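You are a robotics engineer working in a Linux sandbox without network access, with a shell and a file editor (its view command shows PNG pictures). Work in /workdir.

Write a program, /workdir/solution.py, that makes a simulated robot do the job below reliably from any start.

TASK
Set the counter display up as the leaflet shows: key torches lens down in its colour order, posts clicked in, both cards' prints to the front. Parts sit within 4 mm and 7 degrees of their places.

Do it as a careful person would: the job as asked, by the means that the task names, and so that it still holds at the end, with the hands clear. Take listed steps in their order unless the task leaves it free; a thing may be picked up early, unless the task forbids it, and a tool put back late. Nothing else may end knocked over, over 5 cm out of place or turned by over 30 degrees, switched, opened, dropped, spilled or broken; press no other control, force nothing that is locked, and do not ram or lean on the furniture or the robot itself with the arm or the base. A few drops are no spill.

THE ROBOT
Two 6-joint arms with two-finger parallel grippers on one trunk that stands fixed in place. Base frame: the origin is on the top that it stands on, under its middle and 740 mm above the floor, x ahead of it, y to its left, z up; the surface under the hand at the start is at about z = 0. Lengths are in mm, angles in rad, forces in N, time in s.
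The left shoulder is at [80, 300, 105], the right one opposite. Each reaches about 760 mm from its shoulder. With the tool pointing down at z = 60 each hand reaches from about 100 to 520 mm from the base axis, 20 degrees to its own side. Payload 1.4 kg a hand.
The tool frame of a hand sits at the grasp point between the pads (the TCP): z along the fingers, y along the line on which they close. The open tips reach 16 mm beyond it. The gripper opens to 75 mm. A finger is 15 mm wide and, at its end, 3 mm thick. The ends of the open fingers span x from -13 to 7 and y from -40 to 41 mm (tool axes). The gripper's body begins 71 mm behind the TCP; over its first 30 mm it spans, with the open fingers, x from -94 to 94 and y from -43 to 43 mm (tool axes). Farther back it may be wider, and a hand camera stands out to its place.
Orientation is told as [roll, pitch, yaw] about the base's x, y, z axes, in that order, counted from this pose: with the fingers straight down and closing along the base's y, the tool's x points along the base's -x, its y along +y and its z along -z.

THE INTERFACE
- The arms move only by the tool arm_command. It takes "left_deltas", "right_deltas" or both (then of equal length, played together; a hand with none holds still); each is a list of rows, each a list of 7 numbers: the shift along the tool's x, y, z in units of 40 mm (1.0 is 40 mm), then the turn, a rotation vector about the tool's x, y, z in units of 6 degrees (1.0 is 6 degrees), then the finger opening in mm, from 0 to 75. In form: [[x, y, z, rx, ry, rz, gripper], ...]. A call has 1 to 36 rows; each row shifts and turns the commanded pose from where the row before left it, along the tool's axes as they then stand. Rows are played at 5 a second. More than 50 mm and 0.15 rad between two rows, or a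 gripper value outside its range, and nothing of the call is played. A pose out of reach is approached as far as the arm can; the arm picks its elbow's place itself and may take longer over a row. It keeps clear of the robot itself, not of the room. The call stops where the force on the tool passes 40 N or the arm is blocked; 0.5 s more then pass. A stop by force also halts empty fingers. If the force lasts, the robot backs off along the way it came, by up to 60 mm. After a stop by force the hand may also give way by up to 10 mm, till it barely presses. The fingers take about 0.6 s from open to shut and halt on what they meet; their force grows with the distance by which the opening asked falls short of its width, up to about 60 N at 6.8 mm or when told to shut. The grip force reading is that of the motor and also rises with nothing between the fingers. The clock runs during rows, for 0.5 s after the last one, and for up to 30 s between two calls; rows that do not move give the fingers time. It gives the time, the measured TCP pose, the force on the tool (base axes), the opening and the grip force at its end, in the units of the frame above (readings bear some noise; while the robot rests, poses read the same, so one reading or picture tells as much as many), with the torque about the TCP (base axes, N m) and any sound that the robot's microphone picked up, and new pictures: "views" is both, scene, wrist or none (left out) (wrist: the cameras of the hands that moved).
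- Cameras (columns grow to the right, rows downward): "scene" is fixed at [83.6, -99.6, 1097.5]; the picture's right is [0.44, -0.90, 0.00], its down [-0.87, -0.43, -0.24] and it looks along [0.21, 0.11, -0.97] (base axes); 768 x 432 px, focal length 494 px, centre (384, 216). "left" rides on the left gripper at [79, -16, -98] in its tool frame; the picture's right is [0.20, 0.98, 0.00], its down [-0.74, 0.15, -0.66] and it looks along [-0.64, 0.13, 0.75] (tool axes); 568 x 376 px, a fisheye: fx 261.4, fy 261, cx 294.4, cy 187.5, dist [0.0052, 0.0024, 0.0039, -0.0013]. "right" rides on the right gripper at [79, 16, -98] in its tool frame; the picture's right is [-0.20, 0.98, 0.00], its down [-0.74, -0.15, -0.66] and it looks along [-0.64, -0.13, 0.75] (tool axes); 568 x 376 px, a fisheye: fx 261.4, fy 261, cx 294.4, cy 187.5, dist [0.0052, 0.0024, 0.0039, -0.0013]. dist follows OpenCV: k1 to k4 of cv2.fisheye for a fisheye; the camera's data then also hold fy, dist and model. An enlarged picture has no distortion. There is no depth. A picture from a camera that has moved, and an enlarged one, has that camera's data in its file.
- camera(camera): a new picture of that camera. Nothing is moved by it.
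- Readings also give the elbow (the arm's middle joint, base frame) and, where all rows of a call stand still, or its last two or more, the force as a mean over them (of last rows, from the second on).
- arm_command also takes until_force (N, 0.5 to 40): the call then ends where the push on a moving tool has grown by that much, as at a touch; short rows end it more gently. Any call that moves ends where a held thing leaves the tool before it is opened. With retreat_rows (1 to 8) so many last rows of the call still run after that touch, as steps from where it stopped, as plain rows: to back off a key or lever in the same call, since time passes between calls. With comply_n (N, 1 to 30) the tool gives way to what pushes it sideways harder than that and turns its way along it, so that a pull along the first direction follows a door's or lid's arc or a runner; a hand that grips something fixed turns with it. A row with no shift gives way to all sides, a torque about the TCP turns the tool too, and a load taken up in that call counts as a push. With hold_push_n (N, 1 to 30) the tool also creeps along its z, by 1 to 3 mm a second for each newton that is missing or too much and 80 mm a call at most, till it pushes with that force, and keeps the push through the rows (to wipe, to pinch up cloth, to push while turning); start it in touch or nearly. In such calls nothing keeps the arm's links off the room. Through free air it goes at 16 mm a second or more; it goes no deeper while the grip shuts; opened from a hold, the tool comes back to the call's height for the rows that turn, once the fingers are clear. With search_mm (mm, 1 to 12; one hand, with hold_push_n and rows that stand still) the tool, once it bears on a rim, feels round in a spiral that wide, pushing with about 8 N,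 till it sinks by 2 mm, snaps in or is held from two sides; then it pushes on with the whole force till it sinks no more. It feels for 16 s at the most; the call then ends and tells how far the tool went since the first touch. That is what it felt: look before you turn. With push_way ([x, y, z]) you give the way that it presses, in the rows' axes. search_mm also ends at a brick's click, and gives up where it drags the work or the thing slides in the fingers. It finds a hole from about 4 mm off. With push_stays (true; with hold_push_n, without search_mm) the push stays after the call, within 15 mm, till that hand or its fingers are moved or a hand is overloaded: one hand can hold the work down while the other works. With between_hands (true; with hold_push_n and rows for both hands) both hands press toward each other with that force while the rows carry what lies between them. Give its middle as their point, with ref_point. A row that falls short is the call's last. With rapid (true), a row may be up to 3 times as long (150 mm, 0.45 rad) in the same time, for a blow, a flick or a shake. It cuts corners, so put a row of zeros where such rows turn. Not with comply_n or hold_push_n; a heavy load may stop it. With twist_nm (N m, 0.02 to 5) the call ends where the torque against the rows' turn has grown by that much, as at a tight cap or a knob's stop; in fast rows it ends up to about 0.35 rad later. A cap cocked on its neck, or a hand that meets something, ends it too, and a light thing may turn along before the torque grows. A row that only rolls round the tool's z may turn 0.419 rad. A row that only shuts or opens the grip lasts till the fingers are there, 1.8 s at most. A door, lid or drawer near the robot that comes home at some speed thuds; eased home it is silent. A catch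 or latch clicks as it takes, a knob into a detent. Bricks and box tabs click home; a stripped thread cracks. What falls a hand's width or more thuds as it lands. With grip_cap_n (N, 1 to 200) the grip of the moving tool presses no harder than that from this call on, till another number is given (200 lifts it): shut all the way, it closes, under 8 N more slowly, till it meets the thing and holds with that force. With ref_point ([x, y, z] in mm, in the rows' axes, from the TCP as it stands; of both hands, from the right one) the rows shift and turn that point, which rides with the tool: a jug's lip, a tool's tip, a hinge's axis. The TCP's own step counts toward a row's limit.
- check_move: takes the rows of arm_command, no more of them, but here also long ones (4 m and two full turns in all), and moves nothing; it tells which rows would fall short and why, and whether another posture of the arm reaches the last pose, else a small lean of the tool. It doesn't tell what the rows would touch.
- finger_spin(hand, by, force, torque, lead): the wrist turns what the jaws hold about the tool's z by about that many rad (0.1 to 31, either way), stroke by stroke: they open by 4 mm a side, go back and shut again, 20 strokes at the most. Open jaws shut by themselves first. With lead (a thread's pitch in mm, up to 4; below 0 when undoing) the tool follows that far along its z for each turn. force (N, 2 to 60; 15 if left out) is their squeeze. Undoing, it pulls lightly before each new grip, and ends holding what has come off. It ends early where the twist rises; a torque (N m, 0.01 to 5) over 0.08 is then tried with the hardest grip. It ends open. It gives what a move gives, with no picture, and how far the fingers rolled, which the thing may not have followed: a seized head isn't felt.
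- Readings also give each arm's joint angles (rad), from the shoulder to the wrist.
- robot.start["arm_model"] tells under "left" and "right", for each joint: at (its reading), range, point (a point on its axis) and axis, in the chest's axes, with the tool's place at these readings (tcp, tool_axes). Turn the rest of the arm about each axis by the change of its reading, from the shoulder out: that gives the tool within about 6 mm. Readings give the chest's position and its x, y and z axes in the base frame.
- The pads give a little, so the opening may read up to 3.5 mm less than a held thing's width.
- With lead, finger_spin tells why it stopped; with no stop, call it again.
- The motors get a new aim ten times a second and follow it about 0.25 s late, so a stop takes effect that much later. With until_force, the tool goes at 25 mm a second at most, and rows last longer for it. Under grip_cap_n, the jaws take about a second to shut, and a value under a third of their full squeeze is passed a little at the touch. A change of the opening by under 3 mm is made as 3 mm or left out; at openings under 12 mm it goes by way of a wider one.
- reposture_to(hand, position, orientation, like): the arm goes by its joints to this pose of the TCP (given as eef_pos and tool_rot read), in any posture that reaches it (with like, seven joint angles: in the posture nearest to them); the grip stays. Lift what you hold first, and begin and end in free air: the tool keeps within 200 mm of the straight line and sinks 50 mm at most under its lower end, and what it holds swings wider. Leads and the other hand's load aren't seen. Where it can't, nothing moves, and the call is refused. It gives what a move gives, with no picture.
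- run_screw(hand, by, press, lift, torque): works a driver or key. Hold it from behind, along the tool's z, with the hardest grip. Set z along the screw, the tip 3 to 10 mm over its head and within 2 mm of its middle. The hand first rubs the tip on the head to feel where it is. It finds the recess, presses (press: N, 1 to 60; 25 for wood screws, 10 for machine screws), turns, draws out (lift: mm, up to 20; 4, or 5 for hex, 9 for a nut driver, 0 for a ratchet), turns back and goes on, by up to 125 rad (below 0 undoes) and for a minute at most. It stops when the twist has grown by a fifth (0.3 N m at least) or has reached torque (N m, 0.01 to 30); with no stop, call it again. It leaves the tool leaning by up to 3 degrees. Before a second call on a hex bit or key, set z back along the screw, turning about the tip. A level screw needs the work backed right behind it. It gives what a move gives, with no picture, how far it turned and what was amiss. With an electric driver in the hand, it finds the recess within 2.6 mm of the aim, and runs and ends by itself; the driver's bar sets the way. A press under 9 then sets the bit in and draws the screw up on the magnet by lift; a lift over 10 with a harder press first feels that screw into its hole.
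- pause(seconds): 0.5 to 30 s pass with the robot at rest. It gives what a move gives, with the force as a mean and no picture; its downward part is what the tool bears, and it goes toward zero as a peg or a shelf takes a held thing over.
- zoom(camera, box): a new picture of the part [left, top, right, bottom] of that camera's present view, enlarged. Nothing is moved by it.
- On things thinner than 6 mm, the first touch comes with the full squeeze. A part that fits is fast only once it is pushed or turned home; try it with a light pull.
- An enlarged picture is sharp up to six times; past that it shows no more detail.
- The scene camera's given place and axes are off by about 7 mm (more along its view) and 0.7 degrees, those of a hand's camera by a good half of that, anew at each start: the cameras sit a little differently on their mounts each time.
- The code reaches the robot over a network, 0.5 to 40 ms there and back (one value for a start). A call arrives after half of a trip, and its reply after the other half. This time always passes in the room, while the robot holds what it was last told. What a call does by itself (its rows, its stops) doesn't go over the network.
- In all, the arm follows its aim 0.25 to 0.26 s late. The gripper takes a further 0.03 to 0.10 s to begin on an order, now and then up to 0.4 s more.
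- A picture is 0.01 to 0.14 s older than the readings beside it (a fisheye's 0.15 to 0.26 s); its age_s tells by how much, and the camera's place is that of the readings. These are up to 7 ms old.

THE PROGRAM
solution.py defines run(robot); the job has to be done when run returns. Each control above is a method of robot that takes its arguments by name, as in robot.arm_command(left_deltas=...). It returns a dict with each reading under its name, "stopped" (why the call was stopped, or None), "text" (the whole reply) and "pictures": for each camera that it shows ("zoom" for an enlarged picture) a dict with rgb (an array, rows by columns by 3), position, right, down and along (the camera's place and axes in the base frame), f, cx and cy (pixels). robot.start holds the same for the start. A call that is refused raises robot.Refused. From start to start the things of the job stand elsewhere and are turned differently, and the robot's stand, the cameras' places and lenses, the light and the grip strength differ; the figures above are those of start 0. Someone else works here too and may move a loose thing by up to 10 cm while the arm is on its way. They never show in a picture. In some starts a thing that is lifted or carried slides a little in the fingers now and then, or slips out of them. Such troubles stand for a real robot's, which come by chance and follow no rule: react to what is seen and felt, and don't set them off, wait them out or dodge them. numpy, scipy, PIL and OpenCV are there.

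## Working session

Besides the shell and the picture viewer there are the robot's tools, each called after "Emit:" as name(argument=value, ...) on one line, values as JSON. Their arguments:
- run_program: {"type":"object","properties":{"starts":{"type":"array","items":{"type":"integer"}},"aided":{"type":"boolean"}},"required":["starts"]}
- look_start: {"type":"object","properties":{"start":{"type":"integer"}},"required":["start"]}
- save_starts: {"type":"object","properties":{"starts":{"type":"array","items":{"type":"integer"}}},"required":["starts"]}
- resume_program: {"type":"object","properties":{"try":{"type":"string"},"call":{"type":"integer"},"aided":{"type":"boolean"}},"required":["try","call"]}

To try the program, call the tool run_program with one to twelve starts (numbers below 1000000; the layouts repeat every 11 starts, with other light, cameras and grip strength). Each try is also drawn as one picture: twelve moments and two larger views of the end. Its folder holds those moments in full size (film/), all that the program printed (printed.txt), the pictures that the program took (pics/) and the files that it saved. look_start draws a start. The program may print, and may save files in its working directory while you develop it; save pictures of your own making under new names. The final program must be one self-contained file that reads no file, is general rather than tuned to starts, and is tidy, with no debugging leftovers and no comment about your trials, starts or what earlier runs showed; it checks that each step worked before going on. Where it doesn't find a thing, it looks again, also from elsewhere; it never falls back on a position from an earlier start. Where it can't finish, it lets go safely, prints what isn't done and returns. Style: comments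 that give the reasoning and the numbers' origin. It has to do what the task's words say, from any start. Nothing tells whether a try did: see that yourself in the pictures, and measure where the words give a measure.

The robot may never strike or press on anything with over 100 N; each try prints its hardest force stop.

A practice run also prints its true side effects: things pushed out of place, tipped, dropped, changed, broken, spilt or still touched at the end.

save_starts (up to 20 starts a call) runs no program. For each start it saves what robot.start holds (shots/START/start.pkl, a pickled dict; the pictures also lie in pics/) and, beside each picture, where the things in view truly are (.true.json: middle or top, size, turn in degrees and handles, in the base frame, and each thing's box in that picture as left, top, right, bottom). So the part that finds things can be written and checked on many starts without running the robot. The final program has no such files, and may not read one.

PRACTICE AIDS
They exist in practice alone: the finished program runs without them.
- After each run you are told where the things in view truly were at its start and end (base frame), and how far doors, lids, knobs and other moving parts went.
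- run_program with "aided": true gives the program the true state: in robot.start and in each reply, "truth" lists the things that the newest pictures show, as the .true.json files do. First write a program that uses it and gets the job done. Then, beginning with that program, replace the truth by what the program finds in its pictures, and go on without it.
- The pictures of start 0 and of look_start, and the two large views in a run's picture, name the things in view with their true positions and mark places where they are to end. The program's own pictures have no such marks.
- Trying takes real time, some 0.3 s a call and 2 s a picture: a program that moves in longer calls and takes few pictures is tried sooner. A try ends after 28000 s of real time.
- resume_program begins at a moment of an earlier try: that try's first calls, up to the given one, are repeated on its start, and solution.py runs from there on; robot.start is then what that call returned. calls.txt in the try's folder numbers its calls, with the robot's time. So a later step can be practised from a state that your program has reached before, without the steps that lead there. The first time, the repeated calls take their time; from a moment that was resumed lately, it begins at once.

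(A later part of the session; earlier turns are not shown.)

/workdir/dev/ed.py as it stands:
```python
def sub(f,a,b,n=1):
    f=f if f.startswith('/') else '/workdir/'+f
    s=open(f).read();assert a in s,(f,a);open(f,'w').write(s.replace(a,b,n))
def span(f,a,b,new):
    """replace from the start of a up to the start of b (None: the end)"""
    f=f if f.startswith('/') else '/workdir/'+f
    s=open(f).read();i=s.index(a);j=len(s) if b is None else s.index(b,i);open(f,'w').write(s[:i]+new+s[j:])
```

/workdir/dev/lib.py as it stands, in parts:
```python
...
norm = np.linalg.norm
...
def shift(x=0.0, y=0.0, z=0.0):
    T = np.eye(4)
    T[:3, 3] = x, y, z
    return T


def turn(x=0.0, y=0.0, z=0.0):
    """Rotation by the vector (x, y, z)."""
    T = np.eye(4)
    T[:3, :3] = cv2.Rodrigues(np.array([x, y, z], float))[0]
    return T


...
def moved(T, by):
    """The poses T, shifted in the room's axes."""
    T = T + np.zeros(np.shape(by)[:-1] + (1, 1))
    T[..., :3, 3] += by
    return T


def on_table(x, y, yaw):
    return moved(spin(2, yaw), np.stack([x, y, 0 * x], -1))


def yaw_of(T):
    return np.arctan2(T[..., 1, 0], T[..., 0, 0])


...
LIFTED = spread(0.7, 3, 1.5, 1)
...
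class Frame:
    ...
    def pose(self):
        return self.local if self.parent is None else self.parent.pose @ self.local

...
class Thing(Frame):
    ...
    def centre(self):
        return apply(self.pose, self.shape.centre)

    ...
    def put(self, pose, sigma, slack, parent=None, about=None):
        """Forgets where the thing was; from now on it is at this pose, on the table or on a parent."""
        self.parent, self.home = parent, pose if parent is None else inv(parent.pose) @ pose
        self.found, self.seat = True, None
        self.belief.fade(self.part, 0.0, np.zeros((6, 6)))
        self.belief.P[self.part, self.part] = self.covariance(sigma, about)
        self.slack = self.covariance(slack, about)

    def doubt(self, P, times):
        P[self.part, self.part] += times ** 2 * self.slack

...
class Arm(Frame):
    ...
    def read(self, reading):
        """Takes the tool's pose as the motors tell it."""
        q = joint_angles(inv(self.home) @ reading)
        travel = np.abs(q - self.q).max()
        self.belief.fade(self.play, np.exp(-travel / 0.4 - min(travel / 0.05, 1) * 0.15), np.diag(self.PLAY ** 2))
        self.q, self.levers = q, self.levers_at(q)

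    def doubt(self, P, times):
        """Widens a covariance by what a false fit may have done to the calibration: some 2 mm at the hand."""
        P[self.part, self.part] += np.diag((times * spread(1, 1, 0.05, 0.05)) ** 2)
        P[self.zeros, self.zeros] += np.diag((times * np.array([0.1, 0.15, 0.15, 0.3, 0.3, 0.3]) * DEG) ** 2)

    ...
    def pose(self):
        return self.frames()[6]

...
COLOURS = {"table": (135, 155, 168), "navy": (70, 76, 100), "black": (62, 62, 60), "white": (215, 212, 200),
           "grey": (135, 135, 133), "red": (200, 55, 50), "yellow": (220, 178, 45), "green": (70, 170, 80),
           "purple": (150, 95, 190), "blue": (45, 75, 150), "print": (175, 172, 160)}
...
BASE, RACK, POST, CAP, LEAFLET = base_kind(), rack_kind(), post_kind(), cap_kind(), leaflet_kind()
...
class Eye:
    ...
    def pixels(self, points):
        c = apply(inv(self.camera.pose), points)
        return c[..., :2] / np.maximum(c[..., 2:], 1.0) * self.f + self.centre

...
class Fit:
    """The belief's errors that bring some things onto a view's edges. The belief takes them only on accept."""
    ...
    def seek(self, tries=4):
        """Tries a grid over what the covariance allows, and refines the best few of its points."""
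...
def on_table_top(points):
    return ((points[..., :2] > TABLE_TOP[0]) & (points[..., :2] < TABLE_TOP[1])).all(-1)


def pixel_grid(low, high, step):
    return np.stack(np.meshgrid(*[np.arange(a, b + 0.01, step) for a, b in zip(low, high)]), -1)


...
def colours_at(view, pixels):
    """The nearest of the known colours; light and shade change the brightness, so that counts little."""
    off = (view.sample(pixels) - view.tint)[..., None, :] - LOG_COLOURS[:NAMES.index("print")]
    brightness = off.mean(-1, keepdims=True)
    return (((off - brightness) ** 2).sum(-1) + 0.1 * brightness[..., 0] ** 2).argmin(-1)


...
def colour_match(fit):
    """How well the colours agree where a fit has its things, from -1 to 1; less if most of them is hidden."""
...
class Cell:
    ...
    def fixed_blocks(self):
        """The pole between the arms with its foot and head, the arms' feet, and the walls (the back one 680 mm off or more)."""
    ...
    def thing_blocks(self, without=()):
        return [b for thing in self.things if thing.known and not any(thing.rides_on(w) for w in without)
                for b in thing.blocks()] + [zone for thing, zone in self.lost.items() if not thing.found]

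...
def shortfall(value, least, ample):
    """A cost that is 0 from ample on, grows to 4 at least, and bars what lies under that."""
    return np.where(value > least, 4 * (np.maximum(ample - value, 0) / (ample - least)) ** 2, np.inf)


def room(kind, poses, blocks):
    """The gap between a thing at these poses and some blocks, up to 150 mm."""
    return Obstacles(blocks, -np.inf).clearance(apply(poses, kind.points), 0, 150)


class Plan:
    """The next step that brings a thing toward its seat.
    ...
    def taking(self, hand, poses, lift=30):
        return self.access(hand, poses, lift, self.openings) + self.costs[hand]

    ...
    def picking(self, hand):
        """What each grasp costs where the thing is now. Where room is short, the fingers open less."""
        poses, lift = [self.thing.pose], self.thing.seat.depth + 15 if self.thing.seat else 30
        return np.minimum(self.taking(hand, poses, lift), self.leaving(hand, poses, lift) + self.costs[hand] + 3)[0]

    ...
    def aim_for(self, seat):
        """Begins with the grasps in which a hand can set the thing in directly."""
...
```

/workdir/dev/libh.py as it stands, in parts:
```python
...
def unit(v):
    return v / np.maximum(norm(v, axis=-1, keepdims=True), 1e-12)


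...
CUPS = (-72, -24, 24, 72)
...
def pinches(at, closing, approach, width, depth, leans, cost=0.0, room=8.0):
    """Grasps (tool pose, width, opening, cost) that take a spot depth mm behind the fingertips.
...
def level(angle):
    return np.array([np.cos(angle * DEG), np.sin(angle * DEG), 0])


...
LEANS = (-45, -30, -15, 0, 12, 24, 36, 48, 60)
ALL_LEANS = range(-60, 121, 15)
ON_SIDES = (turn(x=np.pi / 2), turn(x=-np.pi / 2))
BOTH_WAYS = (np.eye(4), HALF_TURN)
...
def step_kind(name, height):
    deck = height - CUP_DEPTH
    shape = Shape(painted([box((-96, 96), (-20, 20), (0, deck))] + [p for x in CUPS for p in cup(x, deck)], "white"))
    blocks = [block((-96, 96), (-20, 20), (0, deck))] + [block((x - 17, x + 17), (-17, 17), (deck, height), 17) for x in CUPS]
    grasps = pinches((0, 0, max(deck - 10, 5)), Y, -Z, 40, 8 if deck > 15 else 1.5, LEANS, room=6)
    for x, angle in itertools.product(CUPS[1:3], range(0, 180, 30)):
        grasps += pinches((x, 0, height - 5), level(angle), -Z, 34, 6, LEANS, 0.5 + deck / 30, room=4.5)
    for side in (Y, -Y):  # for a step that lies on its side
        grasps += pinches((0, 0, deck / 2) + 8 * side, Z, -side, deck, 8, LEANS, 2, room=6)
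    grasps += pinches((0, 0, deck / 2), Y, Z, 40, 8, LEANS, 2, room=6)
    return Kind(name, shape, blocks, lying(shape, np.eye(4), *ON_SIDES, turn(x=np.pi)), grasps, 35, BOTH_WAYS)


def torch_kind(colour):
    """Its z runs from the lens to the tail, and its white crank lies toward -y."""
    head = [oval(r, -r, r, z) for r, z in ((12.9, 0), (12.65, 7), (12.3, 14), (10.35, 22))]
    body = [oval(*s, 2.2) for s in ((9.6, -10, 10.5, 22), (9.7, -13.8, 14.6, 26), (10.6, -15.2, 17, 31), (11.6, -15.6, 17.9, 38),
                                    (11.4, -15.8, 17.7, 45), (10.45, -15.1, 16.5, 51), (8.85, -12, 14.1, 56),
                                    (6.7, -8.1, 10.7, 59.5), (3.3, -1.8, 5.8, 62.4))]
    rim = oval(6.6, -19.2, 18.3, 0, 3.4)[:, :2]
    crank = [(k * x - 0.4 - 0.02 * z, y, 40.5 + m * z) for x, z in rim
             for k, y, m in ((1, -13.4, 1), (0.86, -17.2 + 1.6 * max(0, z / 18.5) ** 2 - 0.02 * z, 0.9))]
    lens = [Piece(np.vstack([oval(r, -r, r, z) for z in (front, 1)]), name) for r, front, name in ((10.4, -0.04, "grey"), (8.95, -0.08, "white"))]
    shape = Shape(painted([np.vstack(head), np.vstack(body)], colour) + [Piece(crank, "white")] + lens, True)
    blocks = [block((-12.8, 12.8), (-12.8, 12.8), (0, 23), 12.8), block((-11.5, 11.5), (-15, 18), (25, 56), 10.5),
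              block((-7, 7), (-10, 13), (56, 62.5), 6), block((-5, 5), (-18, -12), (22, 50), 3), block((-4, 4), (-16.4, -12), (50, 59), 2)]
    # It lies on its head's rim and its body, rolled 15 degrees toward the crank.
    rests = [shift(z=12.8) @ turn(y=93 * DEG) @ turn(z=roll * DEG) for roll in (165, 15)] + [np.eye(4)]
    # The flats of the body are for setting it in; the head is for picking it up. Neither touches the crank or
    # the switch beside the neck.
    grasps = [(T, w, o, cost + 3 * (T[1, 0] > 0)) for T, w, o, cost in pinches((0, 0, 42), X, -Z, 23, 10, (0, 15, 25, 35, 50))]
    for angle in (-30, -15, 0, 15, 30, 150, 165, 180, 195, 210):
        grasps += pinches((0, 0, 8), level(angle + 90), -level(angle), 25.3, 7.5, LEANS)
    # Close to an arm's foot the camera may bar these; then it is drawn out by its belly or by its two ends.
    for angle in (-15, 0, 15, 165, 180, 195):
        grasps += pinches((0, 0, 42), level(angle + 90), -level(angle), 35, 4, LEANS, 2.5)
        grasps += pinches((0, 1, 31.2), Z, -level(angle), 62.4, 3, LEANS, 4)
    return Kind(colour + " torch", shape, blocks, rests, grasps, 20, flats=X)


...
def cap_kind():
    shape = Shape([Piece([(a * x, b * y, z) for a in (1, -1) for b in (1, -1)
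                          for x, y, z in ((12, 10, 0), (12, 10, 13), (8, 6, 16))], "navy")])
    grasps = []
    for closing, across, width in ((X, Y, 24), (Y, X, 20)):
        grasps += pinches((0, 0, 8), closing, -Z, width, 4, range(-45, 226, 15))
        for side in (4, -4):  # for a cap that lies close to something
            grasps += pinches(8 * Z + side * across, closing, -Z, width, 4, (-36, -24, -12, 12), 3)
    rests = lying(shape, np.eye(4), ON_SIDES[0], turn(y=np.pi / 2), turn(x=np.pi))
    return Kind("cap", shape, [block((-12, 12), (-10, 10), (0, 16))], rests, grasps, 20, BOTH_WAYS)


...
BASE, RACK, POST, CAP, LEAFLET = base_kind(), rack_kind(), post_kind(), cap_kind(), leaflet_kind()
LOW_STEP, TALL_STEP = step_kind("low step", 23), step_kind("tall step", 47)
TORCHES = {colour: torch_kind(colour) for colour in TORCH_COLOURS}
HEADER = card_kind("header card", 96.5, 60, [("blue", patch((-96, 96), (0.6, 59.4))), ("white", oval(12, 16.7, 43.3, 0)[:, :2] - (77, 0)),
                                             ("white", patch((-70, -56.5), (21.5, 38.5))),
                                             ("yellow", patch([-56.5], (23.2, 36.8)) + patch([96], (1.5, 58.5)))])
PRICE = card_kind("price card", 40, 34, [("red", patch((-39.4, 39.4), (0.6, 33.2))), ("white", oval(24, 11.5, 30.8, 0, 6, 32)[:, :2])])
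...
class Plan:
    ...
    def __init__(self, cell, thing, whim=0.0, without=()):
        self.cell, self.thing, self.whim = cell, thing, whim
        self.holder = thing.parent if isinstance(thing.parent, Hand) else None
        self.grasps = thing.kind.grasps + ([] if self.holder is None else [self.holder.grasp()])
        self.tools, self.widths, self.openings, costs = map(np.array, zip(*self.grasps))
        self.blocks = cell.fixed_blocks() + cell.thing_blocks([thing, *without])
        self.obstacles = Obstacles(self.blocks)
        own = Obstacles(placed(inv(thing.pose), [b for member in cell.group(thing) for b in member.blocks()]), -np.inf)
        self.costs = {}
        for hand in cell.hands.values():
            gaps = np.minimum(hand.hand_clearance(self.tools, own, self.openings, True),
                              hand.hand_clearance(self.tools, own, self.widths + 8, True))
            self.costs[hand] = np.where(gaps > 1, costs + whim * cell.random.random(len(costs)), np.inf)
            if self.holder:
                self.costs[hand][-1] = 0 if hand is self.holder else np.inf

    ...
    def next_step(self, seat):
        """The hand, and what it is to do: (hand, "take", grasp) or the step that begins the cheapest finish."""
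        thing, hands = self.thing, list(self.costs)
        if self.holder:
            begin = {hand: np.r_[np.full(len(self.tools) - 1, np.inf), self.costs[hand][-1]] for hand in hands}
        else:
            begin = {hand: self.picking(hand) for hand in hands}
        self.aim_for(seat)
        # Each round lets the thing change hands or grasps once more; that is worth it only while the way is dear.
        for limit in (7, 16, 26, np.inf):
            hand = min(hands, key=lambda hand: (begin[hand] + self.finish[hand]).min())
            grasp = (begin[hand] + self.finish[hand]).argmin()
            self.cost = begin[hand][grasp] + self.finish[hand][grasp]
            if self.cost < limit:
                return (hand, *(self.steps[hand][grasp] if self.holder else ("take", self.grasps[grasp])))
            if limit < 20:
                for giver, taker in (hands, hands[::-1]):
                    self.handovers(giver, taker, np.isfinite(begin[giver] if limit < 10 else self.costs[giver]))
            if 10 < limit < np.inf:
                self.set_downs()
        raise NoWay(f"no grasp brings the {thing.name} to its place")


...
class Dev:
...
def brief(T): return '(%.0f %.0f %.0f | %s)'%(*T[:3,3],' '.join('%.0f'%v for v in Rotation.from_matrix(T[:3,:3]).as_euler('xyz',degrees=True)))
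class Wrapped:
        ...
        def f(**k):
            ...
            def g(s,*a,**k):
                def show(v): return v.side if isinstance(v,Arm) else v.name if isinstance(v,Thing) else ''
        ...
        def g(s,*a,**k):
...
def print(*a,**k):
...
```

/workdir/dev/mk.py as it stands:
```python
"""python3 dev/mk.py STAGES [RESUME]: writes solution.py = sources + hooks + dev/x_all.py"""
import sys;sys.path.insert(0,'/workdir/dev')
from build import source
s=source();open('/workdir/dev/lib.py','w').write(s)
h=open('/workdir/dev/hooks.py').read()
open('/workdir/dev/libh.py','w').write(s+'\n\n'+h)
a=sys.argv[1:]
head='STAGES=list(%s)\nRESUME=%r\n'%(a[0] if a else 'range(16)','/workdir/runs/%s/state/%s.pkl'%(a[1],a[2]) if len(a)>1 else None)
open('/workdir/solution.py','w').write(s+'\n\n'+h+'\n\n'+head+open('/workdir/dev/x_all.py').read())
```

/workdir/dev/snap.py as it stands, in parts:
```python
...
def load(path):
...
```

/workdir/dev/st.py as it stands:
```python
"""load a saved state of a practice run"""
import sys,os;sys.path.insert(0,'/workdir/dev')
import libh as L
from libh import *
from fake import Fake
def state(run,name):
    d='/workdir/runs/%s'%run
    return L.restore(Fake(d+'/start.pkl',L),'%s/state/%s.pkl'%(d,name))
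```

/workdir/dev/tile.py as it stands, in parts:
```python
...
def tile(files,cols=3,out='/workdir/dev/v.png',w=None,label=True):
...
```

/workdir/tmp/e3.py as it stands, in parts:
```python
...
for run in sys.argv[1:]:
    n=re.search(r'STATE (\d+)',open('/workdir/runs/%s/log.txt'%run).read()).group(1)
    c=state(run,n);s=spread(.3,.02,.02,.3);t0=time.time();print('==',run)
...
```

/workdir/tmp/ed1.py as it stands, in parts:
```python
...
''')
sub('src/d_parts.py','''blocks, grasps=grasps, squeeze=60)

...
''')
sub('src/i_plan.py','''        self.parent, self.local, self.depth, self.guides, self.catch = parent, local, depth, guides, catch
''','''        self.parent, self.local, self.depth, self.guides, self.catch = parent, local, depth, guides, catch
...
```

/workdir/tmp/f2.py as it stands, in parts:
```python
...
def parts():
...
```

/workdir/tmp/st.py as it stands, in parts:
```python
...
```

```bash
cd /workdir && cat > tmp/g2.py <<'EOF'
import sys;sys.path.insert(0,'/workdir/dev')
from st import *
c=state('029_start35','end');self=c
seats = {parts[0]: seat for seat, parts in self.places if parts[0] in (self.header, self.price)}
x, y, yaw = self.random.normal((-50, 0, 0), (50, 50, 0.35), (800, 3)).T
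places = shift(*self.rack.pose[:2, 3]) @ on_table(x, y, yaw) @ turn(z=yaw_of(self.rack.pose))
tot=np.zeros(801)
for other in seats:
    plan = Plan(self, other, without=[self.rack]);plan.aim_for(seats[other])
    for h in c.hands.values(): print(other.name,h.side,'finish',[(k,round(v,1)) for k,v in enumerate(plan.finish[h]) if np.isfinite(v)])
    poses = np.array([self.rack.pose, *places]) @ other.local
    costs = np.min([(plan.taking(hand, poses) + plan.finish[hand]).min(1) for hand in self.hands.values()], 0);print(costs[0],np.isfinite(costs).sum(),costs.min());tot+=costs
gaps = room(RACK, places, self.fixed_blocks() + self.thing_blocks([self.rack]))
costs = tot[1:] + shortfall(gaps, 12, 50) + np.hypot(x, y) / 50 + np.abs(yaw) * 3
print(np.isfinite(costs).sum())
for k in np.argsort(costs)[:10]: print(brief(places[k]),costs[k].round(1),gaps[k].round())
plan=Plan(c,c.rack);print(plan.picking(c.right).round(1))
for t in c.things: print(t.name,brief(t.pose))
EOF
cd tmp && python3 g2.py | cut -c1-400
```

```text
header card left finish [(62, np.float64(0.0)), (63, np.float64(0.0))]
header card right finish [(8, np.float64(2.7)), (9, np.float64(0.0)), (10, np.float64(0.0)), (11, np.float64(0.0)), (12, np.float64(0.0)), (32, np.float64(0.1)), (33, np.float64(0.0)), (34, np.float64(1.1)), (50, np.float64(0.0))]
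inf 444 0.18367346938775508
price card left finish []
price card right finish [(6, np.float64(1.2)), (7, np.float64(1.2)), (30, np.float64(1.2)), (31, np.float64(1.1)), (32, np.float64(1.2)), (48, np.float64(1.3)), (49, np.float64(1.4)), (50, np.float64(0.3))]
inf 635 1.2217161353011061
173
(432 -518 0 | 0 0 -89) 3.8 48.0
(416 -526 0 | 0 0 -90) 4.0 55.0
(451 -524 0 | 0 0 -84) 4.1 53.0
(420 -518 0 | 0 0 -87) 4.1 46.0
(425 -511 0 | 0 0 -95) 4.1 40.0
(451 -526 0 | 0 0 -83) 4.2 55.0
(435 -518 0 | 0 0 -96) 4.2 46.0
(447 -504 0 | 0 0 -88) 4.2 34.0
(426 -539 0 | 0 0 -96) 4.3 68.0
(438 -536 0 | 0 0 -83) 4.3 63.0
[inf inf inf inf inf inf inf inf inf inf inf inf inf 0.8 0.1 0.4 inf inf inf inf inf inf 3.1 2.5 inf inf inf inf inf inf 3.2 inf inf inf inf inf inf inf inf inf inf inf inf inf inf inf inf inf inf inf 4.  0.4 0.9 inf
 inf inf inf inf inf inf inf inf inf inf inf inf inf inf inf inf inf inf]
leaflet (528 -122 0 | -0 0 -82)
rack (530 -469 -0 | 0 -0 -92)
base (338 -275 -0 | -0 0 0)
tall step (338 -254 10 | -0 -0 0)
low step (338 -304 10 | 0 -0 -0)
red torch (266 -304 18 | 0 1 1)
yellow torch (314 -303 18 | 0 -0 0)
green torch (266 -254 42 | 0 0 1)
purple torch (314 -254 42 | -0 0 1)
red torch (361 -254 42 | -0 1 -1)
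yellow torch (410 -254 42 | 0 0 2)
green torch (362 -304 18 | 0 -0 2)
purple torch (410 -303 19 | 0 0 2)
cap (300 201 -0 | -0 -0 16)
cap (452 116 -0 | -0 0 67)
post (237 -216 10 | 0 -0 0)
post (437 -215 10 | -0 0 0)
header card (582 -471 6 | 0 -0 -92)
price card (530 -469 6 | 0 0 -92)
```

```bash
cd /workdir && awk '/\[17[0-9] |\[18[0-2] /' runs/029_start33/log.txt | cut -c1-170 | sed -n '/PLAN purple/,$p' | head -90
```

```text
[172 c488 833s] PLAN purple torch right set in cost 0.0 at (259 -58 142 | -34 -36 81) 
[172 c488 833s] > set_in right
[172 c488 833s] > park left
[173 c491 844s]   fit right base++ match 0.80 surprise 0 n 742 moved 0.4/0.2
[173 c491 847s]   fit right base++ match 0.81 surprise 1 n 737 moved 0.6/0.1
[174 c492 849s]   fit right purple torch match 0.96 surprise 0 n 257 moved 0.3/0.1
[174 c493 850s]     glide right (371 -131 90 | 180 -0 -82) miss [-0.  -0.8 -2.3] 0.3 F [0.4, 1.9, 0.3] open 22.4
[174 c493 850s] > second_eye right
[174 c494 853s] > lower right
[175 c495 856s]   fit left base+ match 0.73 surprise 0 n 40 moved 0.1/0.1
[175 c495 858s]   fit left base+ match 0.74 surprise 0 n 42 moved 0.5/0.5
[175 c495 861s]   fit left base+ match 0.33 surprise 4 n 111 moved 8.3/10.2
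[175 c495 861s]   fit left purple torch match 0.95 surprise 8 n 166 moved 2.3/0.1
[175 c495 862s]   UNSEEN purple torch
[176 c496 865s]   fit right base+ match 0.87 surprise 0 n 652 moved 0.5/0.1
[176 c496 866s]   fit right purple torch match 0.96 surprise 0 n 274 moved 0.1/0.0
[176 c497 866s]     glide right (371 -131 83 | 180 -0 -82) miss [-0.2  0.   0.2] 0.1 F [0.7, 0.6, 0.0] open 22.4
[177 c498 869s]   fit left base+ match 0.78 surprise 0 n 38 moved 0.2/0.0
[177 c498 872s]   fit left base+ match 0.77 surprise 0 n 39 moved 0.3/0.1
[177 c498 873s]   fit left base+ match 0.65 surprise 0 n 37 moved 1.1/1.6
[177 c498 873s]   fit left purple torch match 0.94 surprise 12 n 158 moved 1.7/0.2
[177 c498 873s]   UNSEEN purple torch
[178 c499 876s]   fit right base+ match 0.86 surprise 0 n 632 moved 0.4/0.1
[178 c499 878s]   fit right base+ match 0.87 surprise 1 n 636 moved 0.6/0.0
[178 c499 878s]   fit right purple torch match 0.96 surprise 0 n 277 moved 0.2/0.0
[178 c500 880s]     glide right (371 -131 82 | 180 -0 -82) miss [ 0.2 -1.   1.4] 0.2 F [2.0, 1.1, 0.8] open 22.4
[178 c501 880s]     glide right (371 -131 82 | 180 -0 -82) miss [ 0.1  0.6 -0.6] 0.2 F [0.8, 0.8, -0.1] open 22.4
[178 c502 881s]     glide right (371 -131 82 | 180 -0 -82) miss [ 0.3 -0.5 -0.6] 0.2 F [0.3, 0.9, 0.3] open 22.4
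[178 c503 882s]     glide right (371 -131 82 | 180 -0 -82) miss [-0.7 -0.  -0.9] 0.3 F [0.2, -0.6, 0.2] open 22.4
[178 c504 882s]     glide right (371 -131 82 | 180 -0 -82) miss [-0.4 -0.5 -0.9] 0.3 F [-0.3, 0.4, -0.5] open 22.4
[178 c505 883s]     glide right (371 -131 74 | 180 -0 -82) miss [ 0.6 -1.  -0.1] 0.3 F [-0.1, -0.1, 0.7] open 22.4
[178 c506 884s]     glide right (371 -131 63 | 180 -0 -82) miss [0.2 0.  3.9] 0.5 F [-2.3, -2.0, 1.3] open 22.4
[178 c507 885s]     glide right (371 -131 60 | 180 -0 -82) miss [0.6 0.2 6.6] 0.8 F [0.1, 0.9, 6.0] open 22.4
[178 c508 886s]     glide right (373 -131 60 | 180 -0 -82) miss [-0.7 -0.3  7.1] 0.5 F [2.0, 1.1, 2.8] open 22.4
[178 c509 886s]     glide right (371 -130 60 | 180 -0 -82) miss [ 0.4 -0.8  7. ] 0.6 F [1.4, 1.0, 3.7] open 22.4
[178 c510 887s]     glide right (370 -131 60 | 180 -0 -82) miss [1.8 0.5 7. ] 0.9 F [2.9, 0.6, 4.7] open 22.4
[178 c511 888s]     glide right (371 -133 60 | 180 -0 -82) miss [1.  0.8 6.8] 0.8 F [0.7, 1.7, 4.4] open 22.4
[178 c512 889s]     glide right (373 -131 60 | 180 -0 -82) miss [-0.6 -0.8  6.8] 0.6 F [-4.7, -2.1, 0.6] open 22.4
[178 c512 889s] < lower False
[178 c513 891s]     glide right (372 -132 88 | -180 -0 -82) miss [-1. -0. -0.] 0.4 F [0.5, 2.0, 0.1] open 22.4
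[178 c513 891s] > lower right
[179 c514 893s]   fit left base+ match 0.80 surprise 0 n 45 moved 0.4/0.1
[179 c514 896s]   fit left base+ match 0.78 surprise 0 n 48 moved 0.8/0.9
[179 c514 897s]   fit left base+ match 0.77 surprise 0 n 49 moved 0.5/0.4
[179 c514 898s]   fit left purple torch match 0.94 surprise 14 n 161 moved 2.9/0.2
[179 c514 898s]   UNSEEN purple torch
[180 c515 902s]   fit right base+ match 0.87 surprise 0 n 649 moved 0.5/0.1
[180 c515 902s]   fit right purple torch match 0.97 surprise 0 n 273 moved 0.1/0.0
[180 c516 903s]     glide right (371 -131 83 | 180 -0 -82) miss [1.  0.7 3. ] 0.6 F [0.3, 0.8, 1.7] open 22.4
[180 c517 904s]     glide right (371 -131 83 | 180 -0 -82) miss [-1.  -0.6 -1.2] 0.5 F [1.9, 1.9, 1.1] open 22.4
[180 c518 905s]     glide right (371 -131 83 | 180 -0 -82) miss [-0.5 -0.6 -1.2] 0.2 F [-0.4, -1.1, 0.4] open 22.4
[180 c519 905s]     glide right (371 -131 83 | 180 -0 -82) miss [-0.6 -0.7 -0.9] 0.2 F [-0.4, -0.1, 0.3] open 22.4
[180 c520 906s]     glide right (371 -131 83 | 180 -0 -82) miss [-0.1  0.2 -0.6] 0.1 F [-1.1, 0.2, 0.4] open 22.4
[181 c521 908s]   fit left base+ match 0.72 surprise 0 n 39 moved 0.3/0.1
[181 c521 909s]   fit left base+ match 0.77 surprise 0 n 40 moved 0.4/0.7
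[181 c521 910s]   fit left base+ match 0.59 surprise 0 n 48 moved 4.6/0.5
[181 c521 910s]   fit left purple torch match 0.94 surprise 12 n 152 moved 1.8/0.1
[181 c521 910s]   UNSEEN purple torch
[182 c522 913s]   fit right base+ match 0.87 surprise 1 n 636 moved 0.6/0.1
[182 c522 913s]   fit right purple torch match 0.96 surprise 1 n 273 moved 0.3/0.0
[182 c523 915s]     glide right (371 -131 82 | 180 -0 -82) miss [0.2 0.  0.5] 0.1 F [1.1, 0.3, 0.1] open 22.4
[182 c524 915s]     glide right (371 -131 74 | 180 -0 -82) miss [ 1.3 -0.5  2.4] 0.4 F [3.8, 2.7, 1.2] open 22.4
[182 c525 917s]     glide right (371 -131 63 | 180 -0 -82) miss [ 0.6 -0.3  3.8] 0.3 F [-4.1, -2.2, -0.2] open 22.4
[182 c526 918s]     glide right (371 -131 60 | 180 -0 -82) miss [0.7 0.2 6.8] 0.5 F [-0.8, -1.0, 2.1] open 22.4
[182 c527 918s]     glide right (373 -131 60 | 180 -0 -82) miss [-0.2 -0.6  6.7] 0.4 F [1.3, 2.3, 3.9] open 22.4
[182 c528 919s]     glide right (371 -130 60 | 180 -0 -82) miss [ 0.8 -1.   7. ] 0.4 F [1.2, 0.3, 3.3] open 22.4
[182 c529 920s]     glide right (370 -131 60 | 180 -0 -82) miss [1.6 0.5 7.1] 0.7 F [1.3, -0.6, 3.1] open 22.4
[182 c530 921s]     glide right (371 -133 60 | 180 -0 -82) miss [1.1 0.7 6.9] 0.7 F [1.1, 1.1, 3.9] open 22.4
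[182 c531 922s]     glide right (373 -131 60 | 180 -0 -82) miss [-0.5 -0.7  6.8] 0.7 F [-0.9, -1.0, 3.3] open 22.4
[182 c531 922s] < lower False
[182 c532 924s]     glide right (372 -132 88 | -180 0 -82) miss [ 0.3  0.  -1.3] 0.3 F [-0.3, 1.4, 0.1] open 22.4
[182 c532 924s] < set_in TROUBLE the purple torch does not go into its seat
[182 c532 924s] SAY the purple torch does not go into its seat; trying again
[182 c532 924s] PLAN purple torch right set in cost 6.6 at (373 -130 40 | 0 -1 8) 
[182 c532 924s] > set_in right
```

```bash
cd /workdir && awk '/\[21[0-9] /' runs/029_start35/log.txt | cut -c1-150 | grep -v "glide" | head -40; cat > tmp/c1.py <<'EOF'
import sys;sys.path.insert(0,'/workdir/dev')
from snap import *
Dev.quiet=True
run=sys.argv[1];ims=[]
for n in sys.argv[3:]:
    c,v=load('/workdir/runs/%s/snap/%03d.pkl'%(run,int(n)))
    t=min([t for t in c.things if sys.argv[2] in t.name and t.known],key=lambda t:norm(v.pixels(t.centre)-v.size/2)-1000*isinstance(t.parent,Arm))
    P=c.belief.P.copy();t.doubt(P,1);f=Fit(v,[t],P).seek();print(n,f.match,colour_match(f),v.tint)
    px=pixel_grid((0,0),v.size-1,1);col=colours_at(v,px);ims+=[v.rgb[:,:,::-1],np.array(list(COLOURS.values()),np.uint8)[col][:,:,::-1]]
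from tile import tile
tile(ims,4,w=450)
EOF
cd tmp && python3 c1.py 029_start33 purple 175 177
```

```text
[210 c566 1285s]   fit right base++ match 0.78 surprise 1 n 788 moved 0.5/0.3
[210 c566 1289s]   fit right base++ match 0.81 surprise 1 n 777 moved 0.5/0.3
[211 c567 1292s]   fit right purple torch match 0.95 surprise 0 n 301 moved 0.2/0.1
[211 c568 1293s] > second_eye right
[211 c569 1296s] > lower right
[212 c572 1299s]   fit left base+ match 0.79 surprise 0 n 22 moved 0.9/0.1
[212 c572 1299s]   fit left base+ match 0.79 surprise 0 n 22 moved 2.0/1.3
[212 c572 1300s]   fit left base+ match 0.66 surprise 1 n 41 moved 3.3/4.2
[212 c572 1300s]   fit left purple torch match 0.95 surprise 10 n 172 moved 2.6/0.5
[212 c572 1300s]   UNSEEN purple torch
[213 c573 1302s]   fit right base+ match 0.94 surprise 0 n 570 moved 0.3/0.1
[213 c573 1302s]   fit right purple torch match 0.95 surprise 0 n 307 moved 0.3/0.1
[214 c577 1306s]   fit left base+ match 0.76 surprise 0 n 23 moved 0.1/0.0
[214 c577 1307s]   fit left base+ match 0.54 surprise 0 n 22 moved 1.2/1.2
[214 c577 1308s]   fit left base+ match 0.45 surprise 0 n 14 moved 1.7/0.8
[214 c577 1309s]   fit left purple torch match 0.95 surprise 15 n 170 moved 2.5/0.6
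[214 c577 1309s]   UNSEEN purple torch
[215 c578 1311s]   fit right base+ match 0.94 surprise 0 n 563 moved 0.4/0.0
[215 c578 1312s]   fit right purple torch match 0.96 surprise 1 n 312 moved 0.3/0.1
[215 c580 1314s] < lower False
[215 c581 1315s] > lower right
[216 c586 1319s]   fit left base+ match 0.79 surprise 0 n 23 moved 0.0/0.0
[216 c586 1321s]   fit left base+ match 0.73 surprise 0 n 16 moved 1.0/1.1
[216 c586 1323s]   fit left base+ match 0.48 surprise 6 n 55 moved 19.9/5.3
[216 c586 1323s]   fit left purple torch match 0.95 surprise 12 n 171 moved 2.4/0.5
[216 c586 1323s]   UNSEEN purple torch
[217 c587 1326s]   fit right base+ match 0.94 surprise 0 n 564 moved 0.3/0.1
[217 c587 1326s]   fit right purple torch match 0.97 surprise 0 n 308 moved 0.2/0.1
[218 c593 1332s]   fit left base+ match 0.81 surprise 0 n 26 moved 0.1/0.0
[218 c593 1334s]   fit left base+ match 0.50 surprise 1 n 24 moved 2.0/0.1
[218 c593 1336s]   fit left base+ match 0.49 surprise 5 n 63 moved 22.3/4.5
[218 c593 1336s]   fit left purple torch match 0.95 surprise 19 n 165 moved 2.7/0.6
[218 c593 1336s]   UNSEEN purple torch
[219 c594 1339s]   fit right base+ match 0.92 surprise 0 n 557 moved 0.2/0.1
[219 c594 1339s]   fit right purple torch match 0.95 surprise 0 n 316 moved 0.2/0.1
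[219 c598 1342s] < lower False
[219 c599 1343s] < set_in TROUBLE the purple torch does not go into its seat
[219 c599 1343s] SAY the purple torch does not go into its seat; trying again
[219 c599 1344s] PLAN purple torch right set in cost 6.2 at (412 -305 41 | 0 -0 -0) 
[219 c599 1344s] > set_in right
175 0.9416798213978632 0.12773108282009094 0.0
177 0.9434210886660852 0.01657226687335908 0.0
```

View /workdir/dev/v.png

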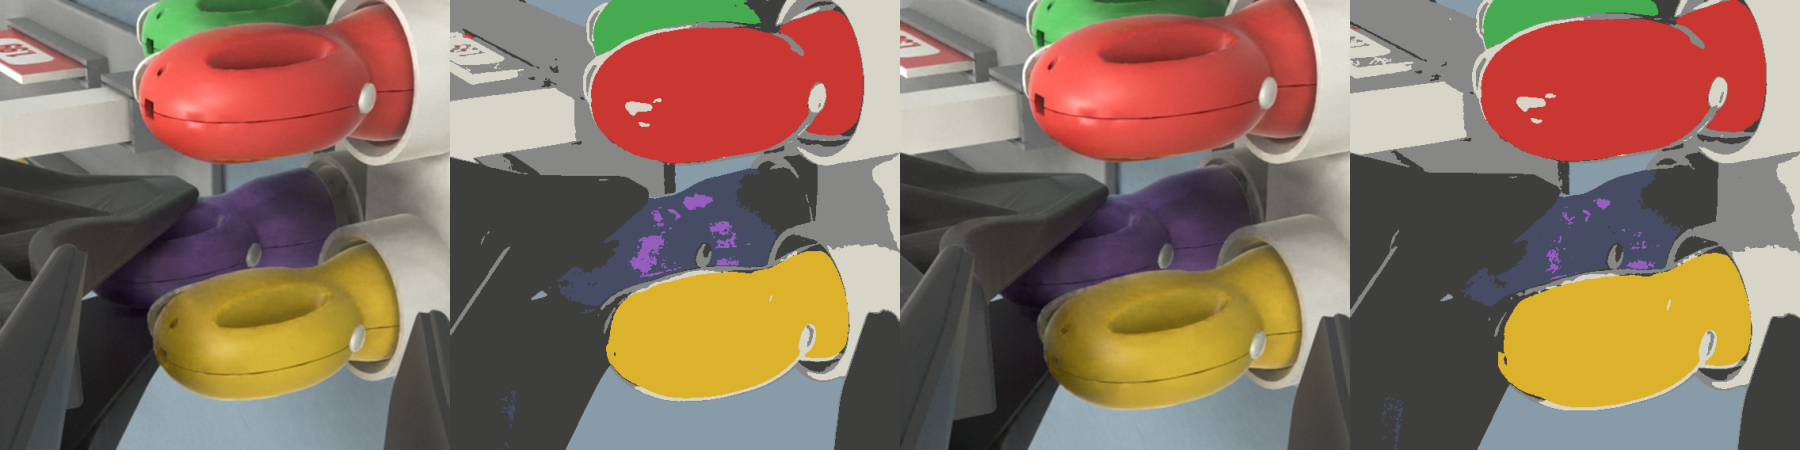

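```bash
cd /workdir && find runs -name log.txt | sort | tr '\n' ' '; echo; grep -H "has left the\|has moved\|not where it was" $(find runs -name log.txt) | grep SAY | cut -c1-140; awk '/\[11[2-9] |\[12[0-2] /' runs/029_start35/log.txt | grep -v "glide" | cut -c1-200 | head -40
```

```text
runs/007_start0/log.txt runs/008_start0/log.txt runs/009_start0/log.txt runs/009_start2/log.txt runs/010_start1/log.txt runs/010_start10/log.txt runs/010_start3/log.txt runs/010_start9/log.txt runs/011_start0/log.txt runs/012_start0/log.txt runs/012_start9/log.txt runs/014_start0/log.txt runs/015_start0/log.txt runs/016_start0/log.txt runs/017_start0/log.txt runs/018_start0/log.txt runs/019_start0/log.txt runs/020_start0/log.txt runs/021_start0/log.txt runs/023_start1/log.txt runs/023_start2/log.txt runs/023_start4/log.txt runs/029_start27/log.txt runs/029_start32/log.txt runs/029_start33/log.txt runs/029_start34/log.txt runs/029_start35/log.txt runs/029_start36/log.txt runs/029_start37/log.txt runs/029_start38/log.txt runs/029_start39/log.txt runs/029_start40/log.txt runs/029_start41/log.txt 
runs/029_start36/log.txt:[39 c64 155s] SAY the low step is not where it was; trying again
runs/029_start35/log.txt:[114 c258 489s] SAY the red torch has left the left hand; trying again
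runs/029_start34/log.txt:[233 c656 1314s] SAY the cap is not where it was; trying again
runs/029_start40/log.txt:[57 c111 253s] SAY the tall step is not where it was; trying again
runs/029_start39/log.txt:[167 c337 630s] SAY the red torch is not where it was; trying again
runs/029_start32/log.txt:[177 c334 625s] SAY the red torch is not where it was; trying again
runs/029_start37/log.txt:[78 c118 284s] SAY the tall step has moved; trying again
[112 c249 477s]   fit left red torch match 0.98 surprise 4 n 356 moved 2.5/0.3
[113 c251 479s]   fit left red torch match 0.97 surprise 1 n 293 moved 0.9/0.1
[114 c257 485s]   fit left red torch match 0.98 surprise 1 n 369 moved 0.4/0.6
[114 c257 485s]   UNSEEN red torch
[114 c257 485s] STATE 257
[114 c257 486s] PLAN red torch left hand over cost 4.9 at (385 -10 41 | 101 -75 77) 
[114 c257 486s] > hand_over left
[114 c258 489s]   >> arm_command stopped in row 12 (left hand): the held thing left the tool; the commanded pose is now the measured one ['heard: thud', 'stopped in row 12 (left hand): the held thing 
[114 c258 489s] < hand_over TROUBLE the red torch has left the left hand
[114 c258 489s] SAY the red torch has left the left hand; trying again
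[114 c258 489s] > lose red torch
[116 c261 494s]   rec scene red torch [230.  95.  11.] True match 0.96 colour 0.83 (199 91 13 | 101 75 110)
[118 c263 528s] PLAN red torch right take cost 14.7 at (199 91 13 | 101 75 110) (-13 2 31 | -90 0 -93)
[118 c263 528s] > take right red torch
[118 c263 528s] > grip right red torch
[119 c265 542s]   fit right red torch match 0.97 surprise 1 n 375 moved 1.8/0.2
[120 c267 544s]   fit right red torch match 0.97 surprise 0 n 443 moved 0.5/0.1
[121 c272 548s]   fit right red torch match 0.96 surprise 0 n 268 moved 0.2/0.4
[121 c272 548s] STATE 272
[121 c272 598s] PLAN red torch right hand over cost 10.8 at (201 90 41 | 102 75 110) 
[121 c272 598s] > hand_over right
[122 c274 621s]   fit right red torch match 0.96 surprise 0 n 287 moved 0.3/0.2
[122 c275 621s] > grip left red torch
```

```bash
cd /workdir && for s in 34:cap 40:"tall step" 39:"red torch" 32:"red torch"; do k=${s%%:*}; n=${s#*:}; echo == $k; grep -n "PLAN $n\|SAY\| rec .*$n\|lose" runs/029_start$k/log.txt | grep -B2 -A4 SAY | cut -c1-150; done; ls runs/029_start33/state | head -5; grep STATE runs/029_start33/log.txt | head -3
```

```text
== 34
939:[232 c653 1306s] PLAN cap right take cost 3.5 at (316 57 -0 | -0 0 59) (0 3 19 | 180 15 90)
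947:[233 c656 1314s] > lose cap
950:[233 c656 1314s] SAY the cap is not where it was; trying again
951:[235 c659 1321s]   rec scene cap [297.   1.   8.] True match 0.95 colour 0.98 (297 2 -0 | -0 0 60)
952:[237 c661 1324s] PLAN cap left take cost 4.7 at (297 2 -0 | -0 0 60) (0 6 18 | 180 30 90)
966:[240 c673 1334s] PLAN cap left set in cost 0.2 at (298 4 27 | 0 0 60) 
1010:[248 c695 1400s] PLAN cap left take cost 12.8 at (486 283 -0 | -0 -0 47) (0 3 19 | 180 15 90)
== 40
150:[56 c109 247s] PLAN tall step right take cost 0.0 at (272 -493 0 | -0 0 112) (3 0 30 | 180 12 0)
157:[57 c111 253s] > lose tall step
160:[57 c111 253s] SAY the tall step is not where it was; trying again
161:[65 c123 276s]   rec right tall step [ 183. -475.   23.] True match 0.84 colour 0.93 (181 -470 0 | 0 0 112)
162:[65 c123 276s] PLAN tall step right take cost 1.9 at (181 -470 0 | 0 0 112) (2 0 30 | 180 0 0)
173:[68 c131 286s] PLAN tall step right set in cost 0.3 at (179 -469 27 | 0 -0 113) 
== 39
390:[160 c318 601s] PLAN red torch left take cost 5.6 at (328 -18 13 | 101 -75 83) (8 2 5 | 0 78 -165)
404:[163 c330 616s] PLAN red torch left hand over cost 5.6 at (327 -18 40 | 103 -75 82) 
417:[167 c337 630s] SAY the red torch is not where it was; trying again
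418:[167 c337 631s] PLAN red torch left hand over cost 6.1 at (221 88 67 | 39 -47 36) 
434:[171 c352 655s] PLAN red torch right set in cost 0.5 at (259 -103 149 | -53 -32 75) 
525:[194 c419 766s] PLAN red torch left take cost 5.5 at (296 69 13 | 101 -75 74) (8 2 5 | 0 78 -165)
537:[197 c429 778s] PLAN red torch left hand over cost 5.0 at (296 69 41 | 103 -75 72) 
== 32
352:[170 c315 597s] PLAN red torch left take cost 5.5 at (354 -16 13 | 101 -75 79) (8 2 5 | 0 78 -165)
366:[173 c327 610s] PLAN red torch left hand over cost 4.8 at (352 -15 41 | 103 -75 77) 
379:[177 c334 625s] SAY the red torch is not where it was; trying again
380:[177 c334 626s] PLAN red torch left hand over cost 5.2 at (208 91 90 | 45 -48 35) 
397:[181 c349 649s] PLAN red torch right set in cost 0.4 at (217 -35 176 | -27 -52 59) 
506:[204 c429 787s] PLAN red torch left take cost 5.5 at (246 105 13 | 101 -75 77) (8 2 5 | 0 78 -165)
518:[207 c439 801s] PLAN red torch left hand over cost 5.1 at (243 105 41 | 104 -75 74) 
102.pkl
124.pkl
134.pkl
149.pkl
173.pkl
[35 c47 132s] STATE 47
[38 c65 158s] STATE 65
[41 c73 171s] STATE 73
```

```bash
cd /workdir && cat > tmp/stress.py <<'EOF'
"""which displaced things cannot be picked? stress.py N run..."""
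import sys,re;sys.path.insert(0,'/workdir/dev')
from st import *
L.note=lambda *a:None
N=int(sys.argv[1]);rnd=np.random.default_rng(1)
for run in sys.argv[2:]:
    names=re.findall(r'STATE (\d+)',open('/workdir/runs/%s/log.txt'%run).read())
    log=open('/workdir/runs/%s/log.txt'%run).read();first=log.index(' PLAN ')
    name=re.findall(r'STATE (\d+)',log[:first])[-1]
    c=state(run,name);out=[]
    for seat,parts in c.places:
        free=[p for p in parts if p.seat is None or p.parent is c.rack]
        t=min(free,key=lambda p:norm(p.centre-seat.pose[:3,3]))
        if t.parent is None:
            home=t.home.copy();bad=[];n=0
            while n<N:
                a,r=rnd.uniform(0,6.28),rnd.uniform(30,100);t.home=moved(home,[r*np.cos(a),r*np.sin(a),0])
                if room(t.kind,t.pose[None],c.thing_blocks([t])+c.fixed_blocks()[:2]+c.fixed_blocks()[3:4]+c.fixed_blocks()[5:9])[0]<8 or not on_table_top(t.centre): continue
                n+=1;p=Plan(c,t)
                if not any(np.isfinite(p.picking(h)).any() for h in c.hands.values()): bad.append('(%.0f,%.0f g%.0f)'%(*t.centre[:2],room(t.kind,t.pose[None],c.thing_blocks([t]))[0]))
            t.home=home
            if bad: out.append('   %s at %s: %d/%d %s'%(t.name,t.centre[:2].round(),len(bad),N,' '.join(bad[:6])))
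        t.put(seat.pose,LIFTED/2,LIFTED,seat.parent);t.seat=seat
    print(run,'layout',int(run.split('start')[1])%11,'base',brief(c.base.pose));print('\n'.join(out),flush=True)
EOF
cd tmp && (python3 stress.py 30 029_start32 029_start33 029_start34 029_start35 029_start36 > s_a.txt 2>&1 &) ; time python3 stress.py 30 029_start37 029_start38 029_start39 029_start40 029_start41 > s_b.txt 2>&1; sleep 5; cat s_a.txt s_b.txt
```

```text
029_start32 layout 10 base (369 -301 0 | 0 -0 -21)

029_start33 layout 0 base (296 -112 -0 | -0 -0 8)
   low step at [ 598. -244.]: 10/30 (645,-271 g99) (642,-329 g138) (625,-299 g125) (636,-315 g134) (623,-315 g121) (621,-222 g48)
   red torch at [229. 329.]: 3/30 (162,319 g150) (146,357 g150) (143,341 g150)
029_start34 layout 1 base (336 -146 -0 | -0 -0 -1)
   purple torch at [199. 229.]: 4/30 (150,279 g112) (147,245 g125) (150,242 g121) (136,229 g113)
029_start35 layout 2 base (337 -276 0 | -0 0 0)
   cap at [452. 114.]: 1/30 (542,151 g39)
029_start36 layout 3 base (332 -274 0 | 0 -0 -20)
   low step at [ 563. -506.]: 17/30 (639,-458 g77) (639,-460 g79) (599,-499 g95) (590,-485 g86) (599,-527 g95) (615,-443 g64)
   cap at [  97. -100.]: 2/30 (28,-85 g150) (27,-91 g150)
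029_start37 layout 4 base (181 110 -0 | -0 0 83)
   purple torch at [194. 345.]: 2/30 (162,263 g13) (164,306 g56)
   cap at [570.  38.]: 19/30 (621,43 g80) (570,-3 g68) (513,106 g30) (597,15 g100) (602,-3 g95) (587,100 g28)
029_start38 layout 5 base (317 -296 -0 | 0 -0 -154)

029_start39 layout 6 base (352 -281 -0 | 0 -0 -169)
   cap at [ 119. -225.]: 4/30 (148,-295 g70) (123,-274 g91) (145,-304 g75) (121,-262 g91)
029_start40 layout 7 base (300 -262 -0 | 0 -0 -34)
   low step at [  27. -488.]: 1/30 (-10,-396 g150)
   cap at [ 447. -166.]: 1/30 (404,-218 g8)
029_start41 layout 8 base (308 -121 -0 | -0 0 15)
   low step at [ 162. -372.]: 3/30 (145,-293 g45) (145,-283 g44) (144,-281 g44)
   red torch at [217. 344.]: 2/30 (145,315 g31) (136,334 g49)
   purple torch at [153. 240.]: 1/30 (133,295 g150)
real	9m2.854s
user	8m32.227s
sys	0m21.237s
```

```bash
cd /workdir && cat > tmp/e10.py <<'EOF'
import sys;sys.path.insert(0,'/workdir/dev')
from ed import *
# grasps
sub('src/d_parts.py','''ALL_LEANS = range(-60, 121, 15)
''','''# A grasp of this cost or more serves only to get a part out of a place where no better one reaches it.
MAKESHIFT = 5.0
''')
sub('src/d_parts.py','''    for side in (Y, -Y):  # for a step that lies on its side
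''','''    # At the end of its reach the hand leans far outward, for which only the rim of a cup leaves room.
    for x, angle in itertools.product(CUPS, range(0, 180, 30)):
        grasps += pinches((x, 0, height - 3), level(angle), -Z, 34, 3, (-45, -30, -15, 24, 36, 48), MAKESHIFT + abs(x) / 30, room=4)
    for side in (Y, -Y):  # for a step that lies on its side
''')
sub('src/d_parts.py','''    # Close to an arm's foot the camera may bar these; then it is drawn out by its belly or by its two ends.
    for angle in (-15, 0, 15, 165, 180, 195):
        grasps += pinches((0, 0, 42), level(angle + 90), -level(angle), 35, 4, LEANS, 2.5)
        grasps += pinches((0, 1, 31.2), Z, -level(angle), 62.4, 3, LEANS, 4)
''','''    # Close to an arm's foot the camera may bar these; then it is drawn out by its round belly or by its two ends.
    for angle in (-15, 0, 15, 165, 180, 195):
        grasps += pinches((0, 0, 42), level(angle + 90), -level(angle), 35, 4, LEANS, MAKESHIFT)
        grasps += pinches((0, 1, 31.2), Z, -level(angle), 62.4, 3, LEANS, MAKESHIFT + 1.5)
        for skew in (-0.6, 0.6):
            grasps += pinches((0, 0, 42), unit(level(angle + 90) + skew * Z), -level(angle), 38, 4, LEANS, MAKESHIFT + 2)
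''')
sub('src/d_parts.py','''            grasps += pinches(8 * Z + side * across, closing, -Z, width, 4, (-36, -24, -12, 12), 3)
''','''            grasps += pinches(8 * Z + side * across, closing, -Z, width, 4, (-36, -24, -12, 12), 3)
    for corner in ((12, 10, 0), (-12, 10, 0)):  # where the hand can lean only about a diagonal
        grasps += pinches((0, 0, 8), unit(np.array(corner)), -Z, 30, 4, LEANS, MAKESHIFT)
''')
# planner: makeshift grasps only for picking
sub('src/i_plan.py','''            begin = {hand: self.picking(hand) for hand in hands}
''','''            begin = {hand: self.picking(hand) for hand in hands}
        for hand in hands:
            self.costs[hand][self.makeshift & np.isinf(begin[hand])] = np.inf
''')
sub('src/i_plan.py','''        self.blocks = cell.fixed_blocks()''','''        self.makeshift = np.array([cost >= MAKESHIFT for *_, cost in self.grasps])
        self.blocks = cell.fixed_blocks()''')
EOF
python3 tmp/e10.py; grep -n "ALL_LEANS" src/*.py; python3 - <<'EOF'
import sys;sys.path.insert(0,'/workdir/dev')
import os;os.system('python3 /workdir/dev/mk.py')
from libh import *
for k in (LOW_STEP,TALL_STEP,TORCHES['red'],POST,HEADER,PRICE,CAP,RACK,BASE): print(k.name,len(k.grasps),sum(g[3]>=5 for g in k.grasps))
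print(sorted(set(round(g[3],1) for g in HEADER.grasps)),sorted(set(round(g[3],1) for g in CAP.grasps)))
EOF
```

```text
low step 576 326
tall step 576 326
red torch 622 452
post 112 20
header card 66 24
price card 66 24
cap 144 92
rack 72 8
base 6 0
[0.0, 0.2, 0.4, 0.5, 1.0, 1.7, 2.0, 3.2, 4.0, 4.2, 4.4, 4.7, 4.8, 5.4, 5.7, 6.8, 7.2, 9.0, 9.8, 13.0] [0.0, 0.2, 0.4, 0.7, 1.4, 1.7, 2.9, 3.0, 3.2, 4.2, 4.6, 5.0, 5.1, 5.4, 5.8, 5.9, 6.4, 6.6, 6.7, 7.2, 8.2, 9.0, 10.8, 11.8, 14.9, 18.4, 22.2, 26.4, 31.0, 36.0]
```

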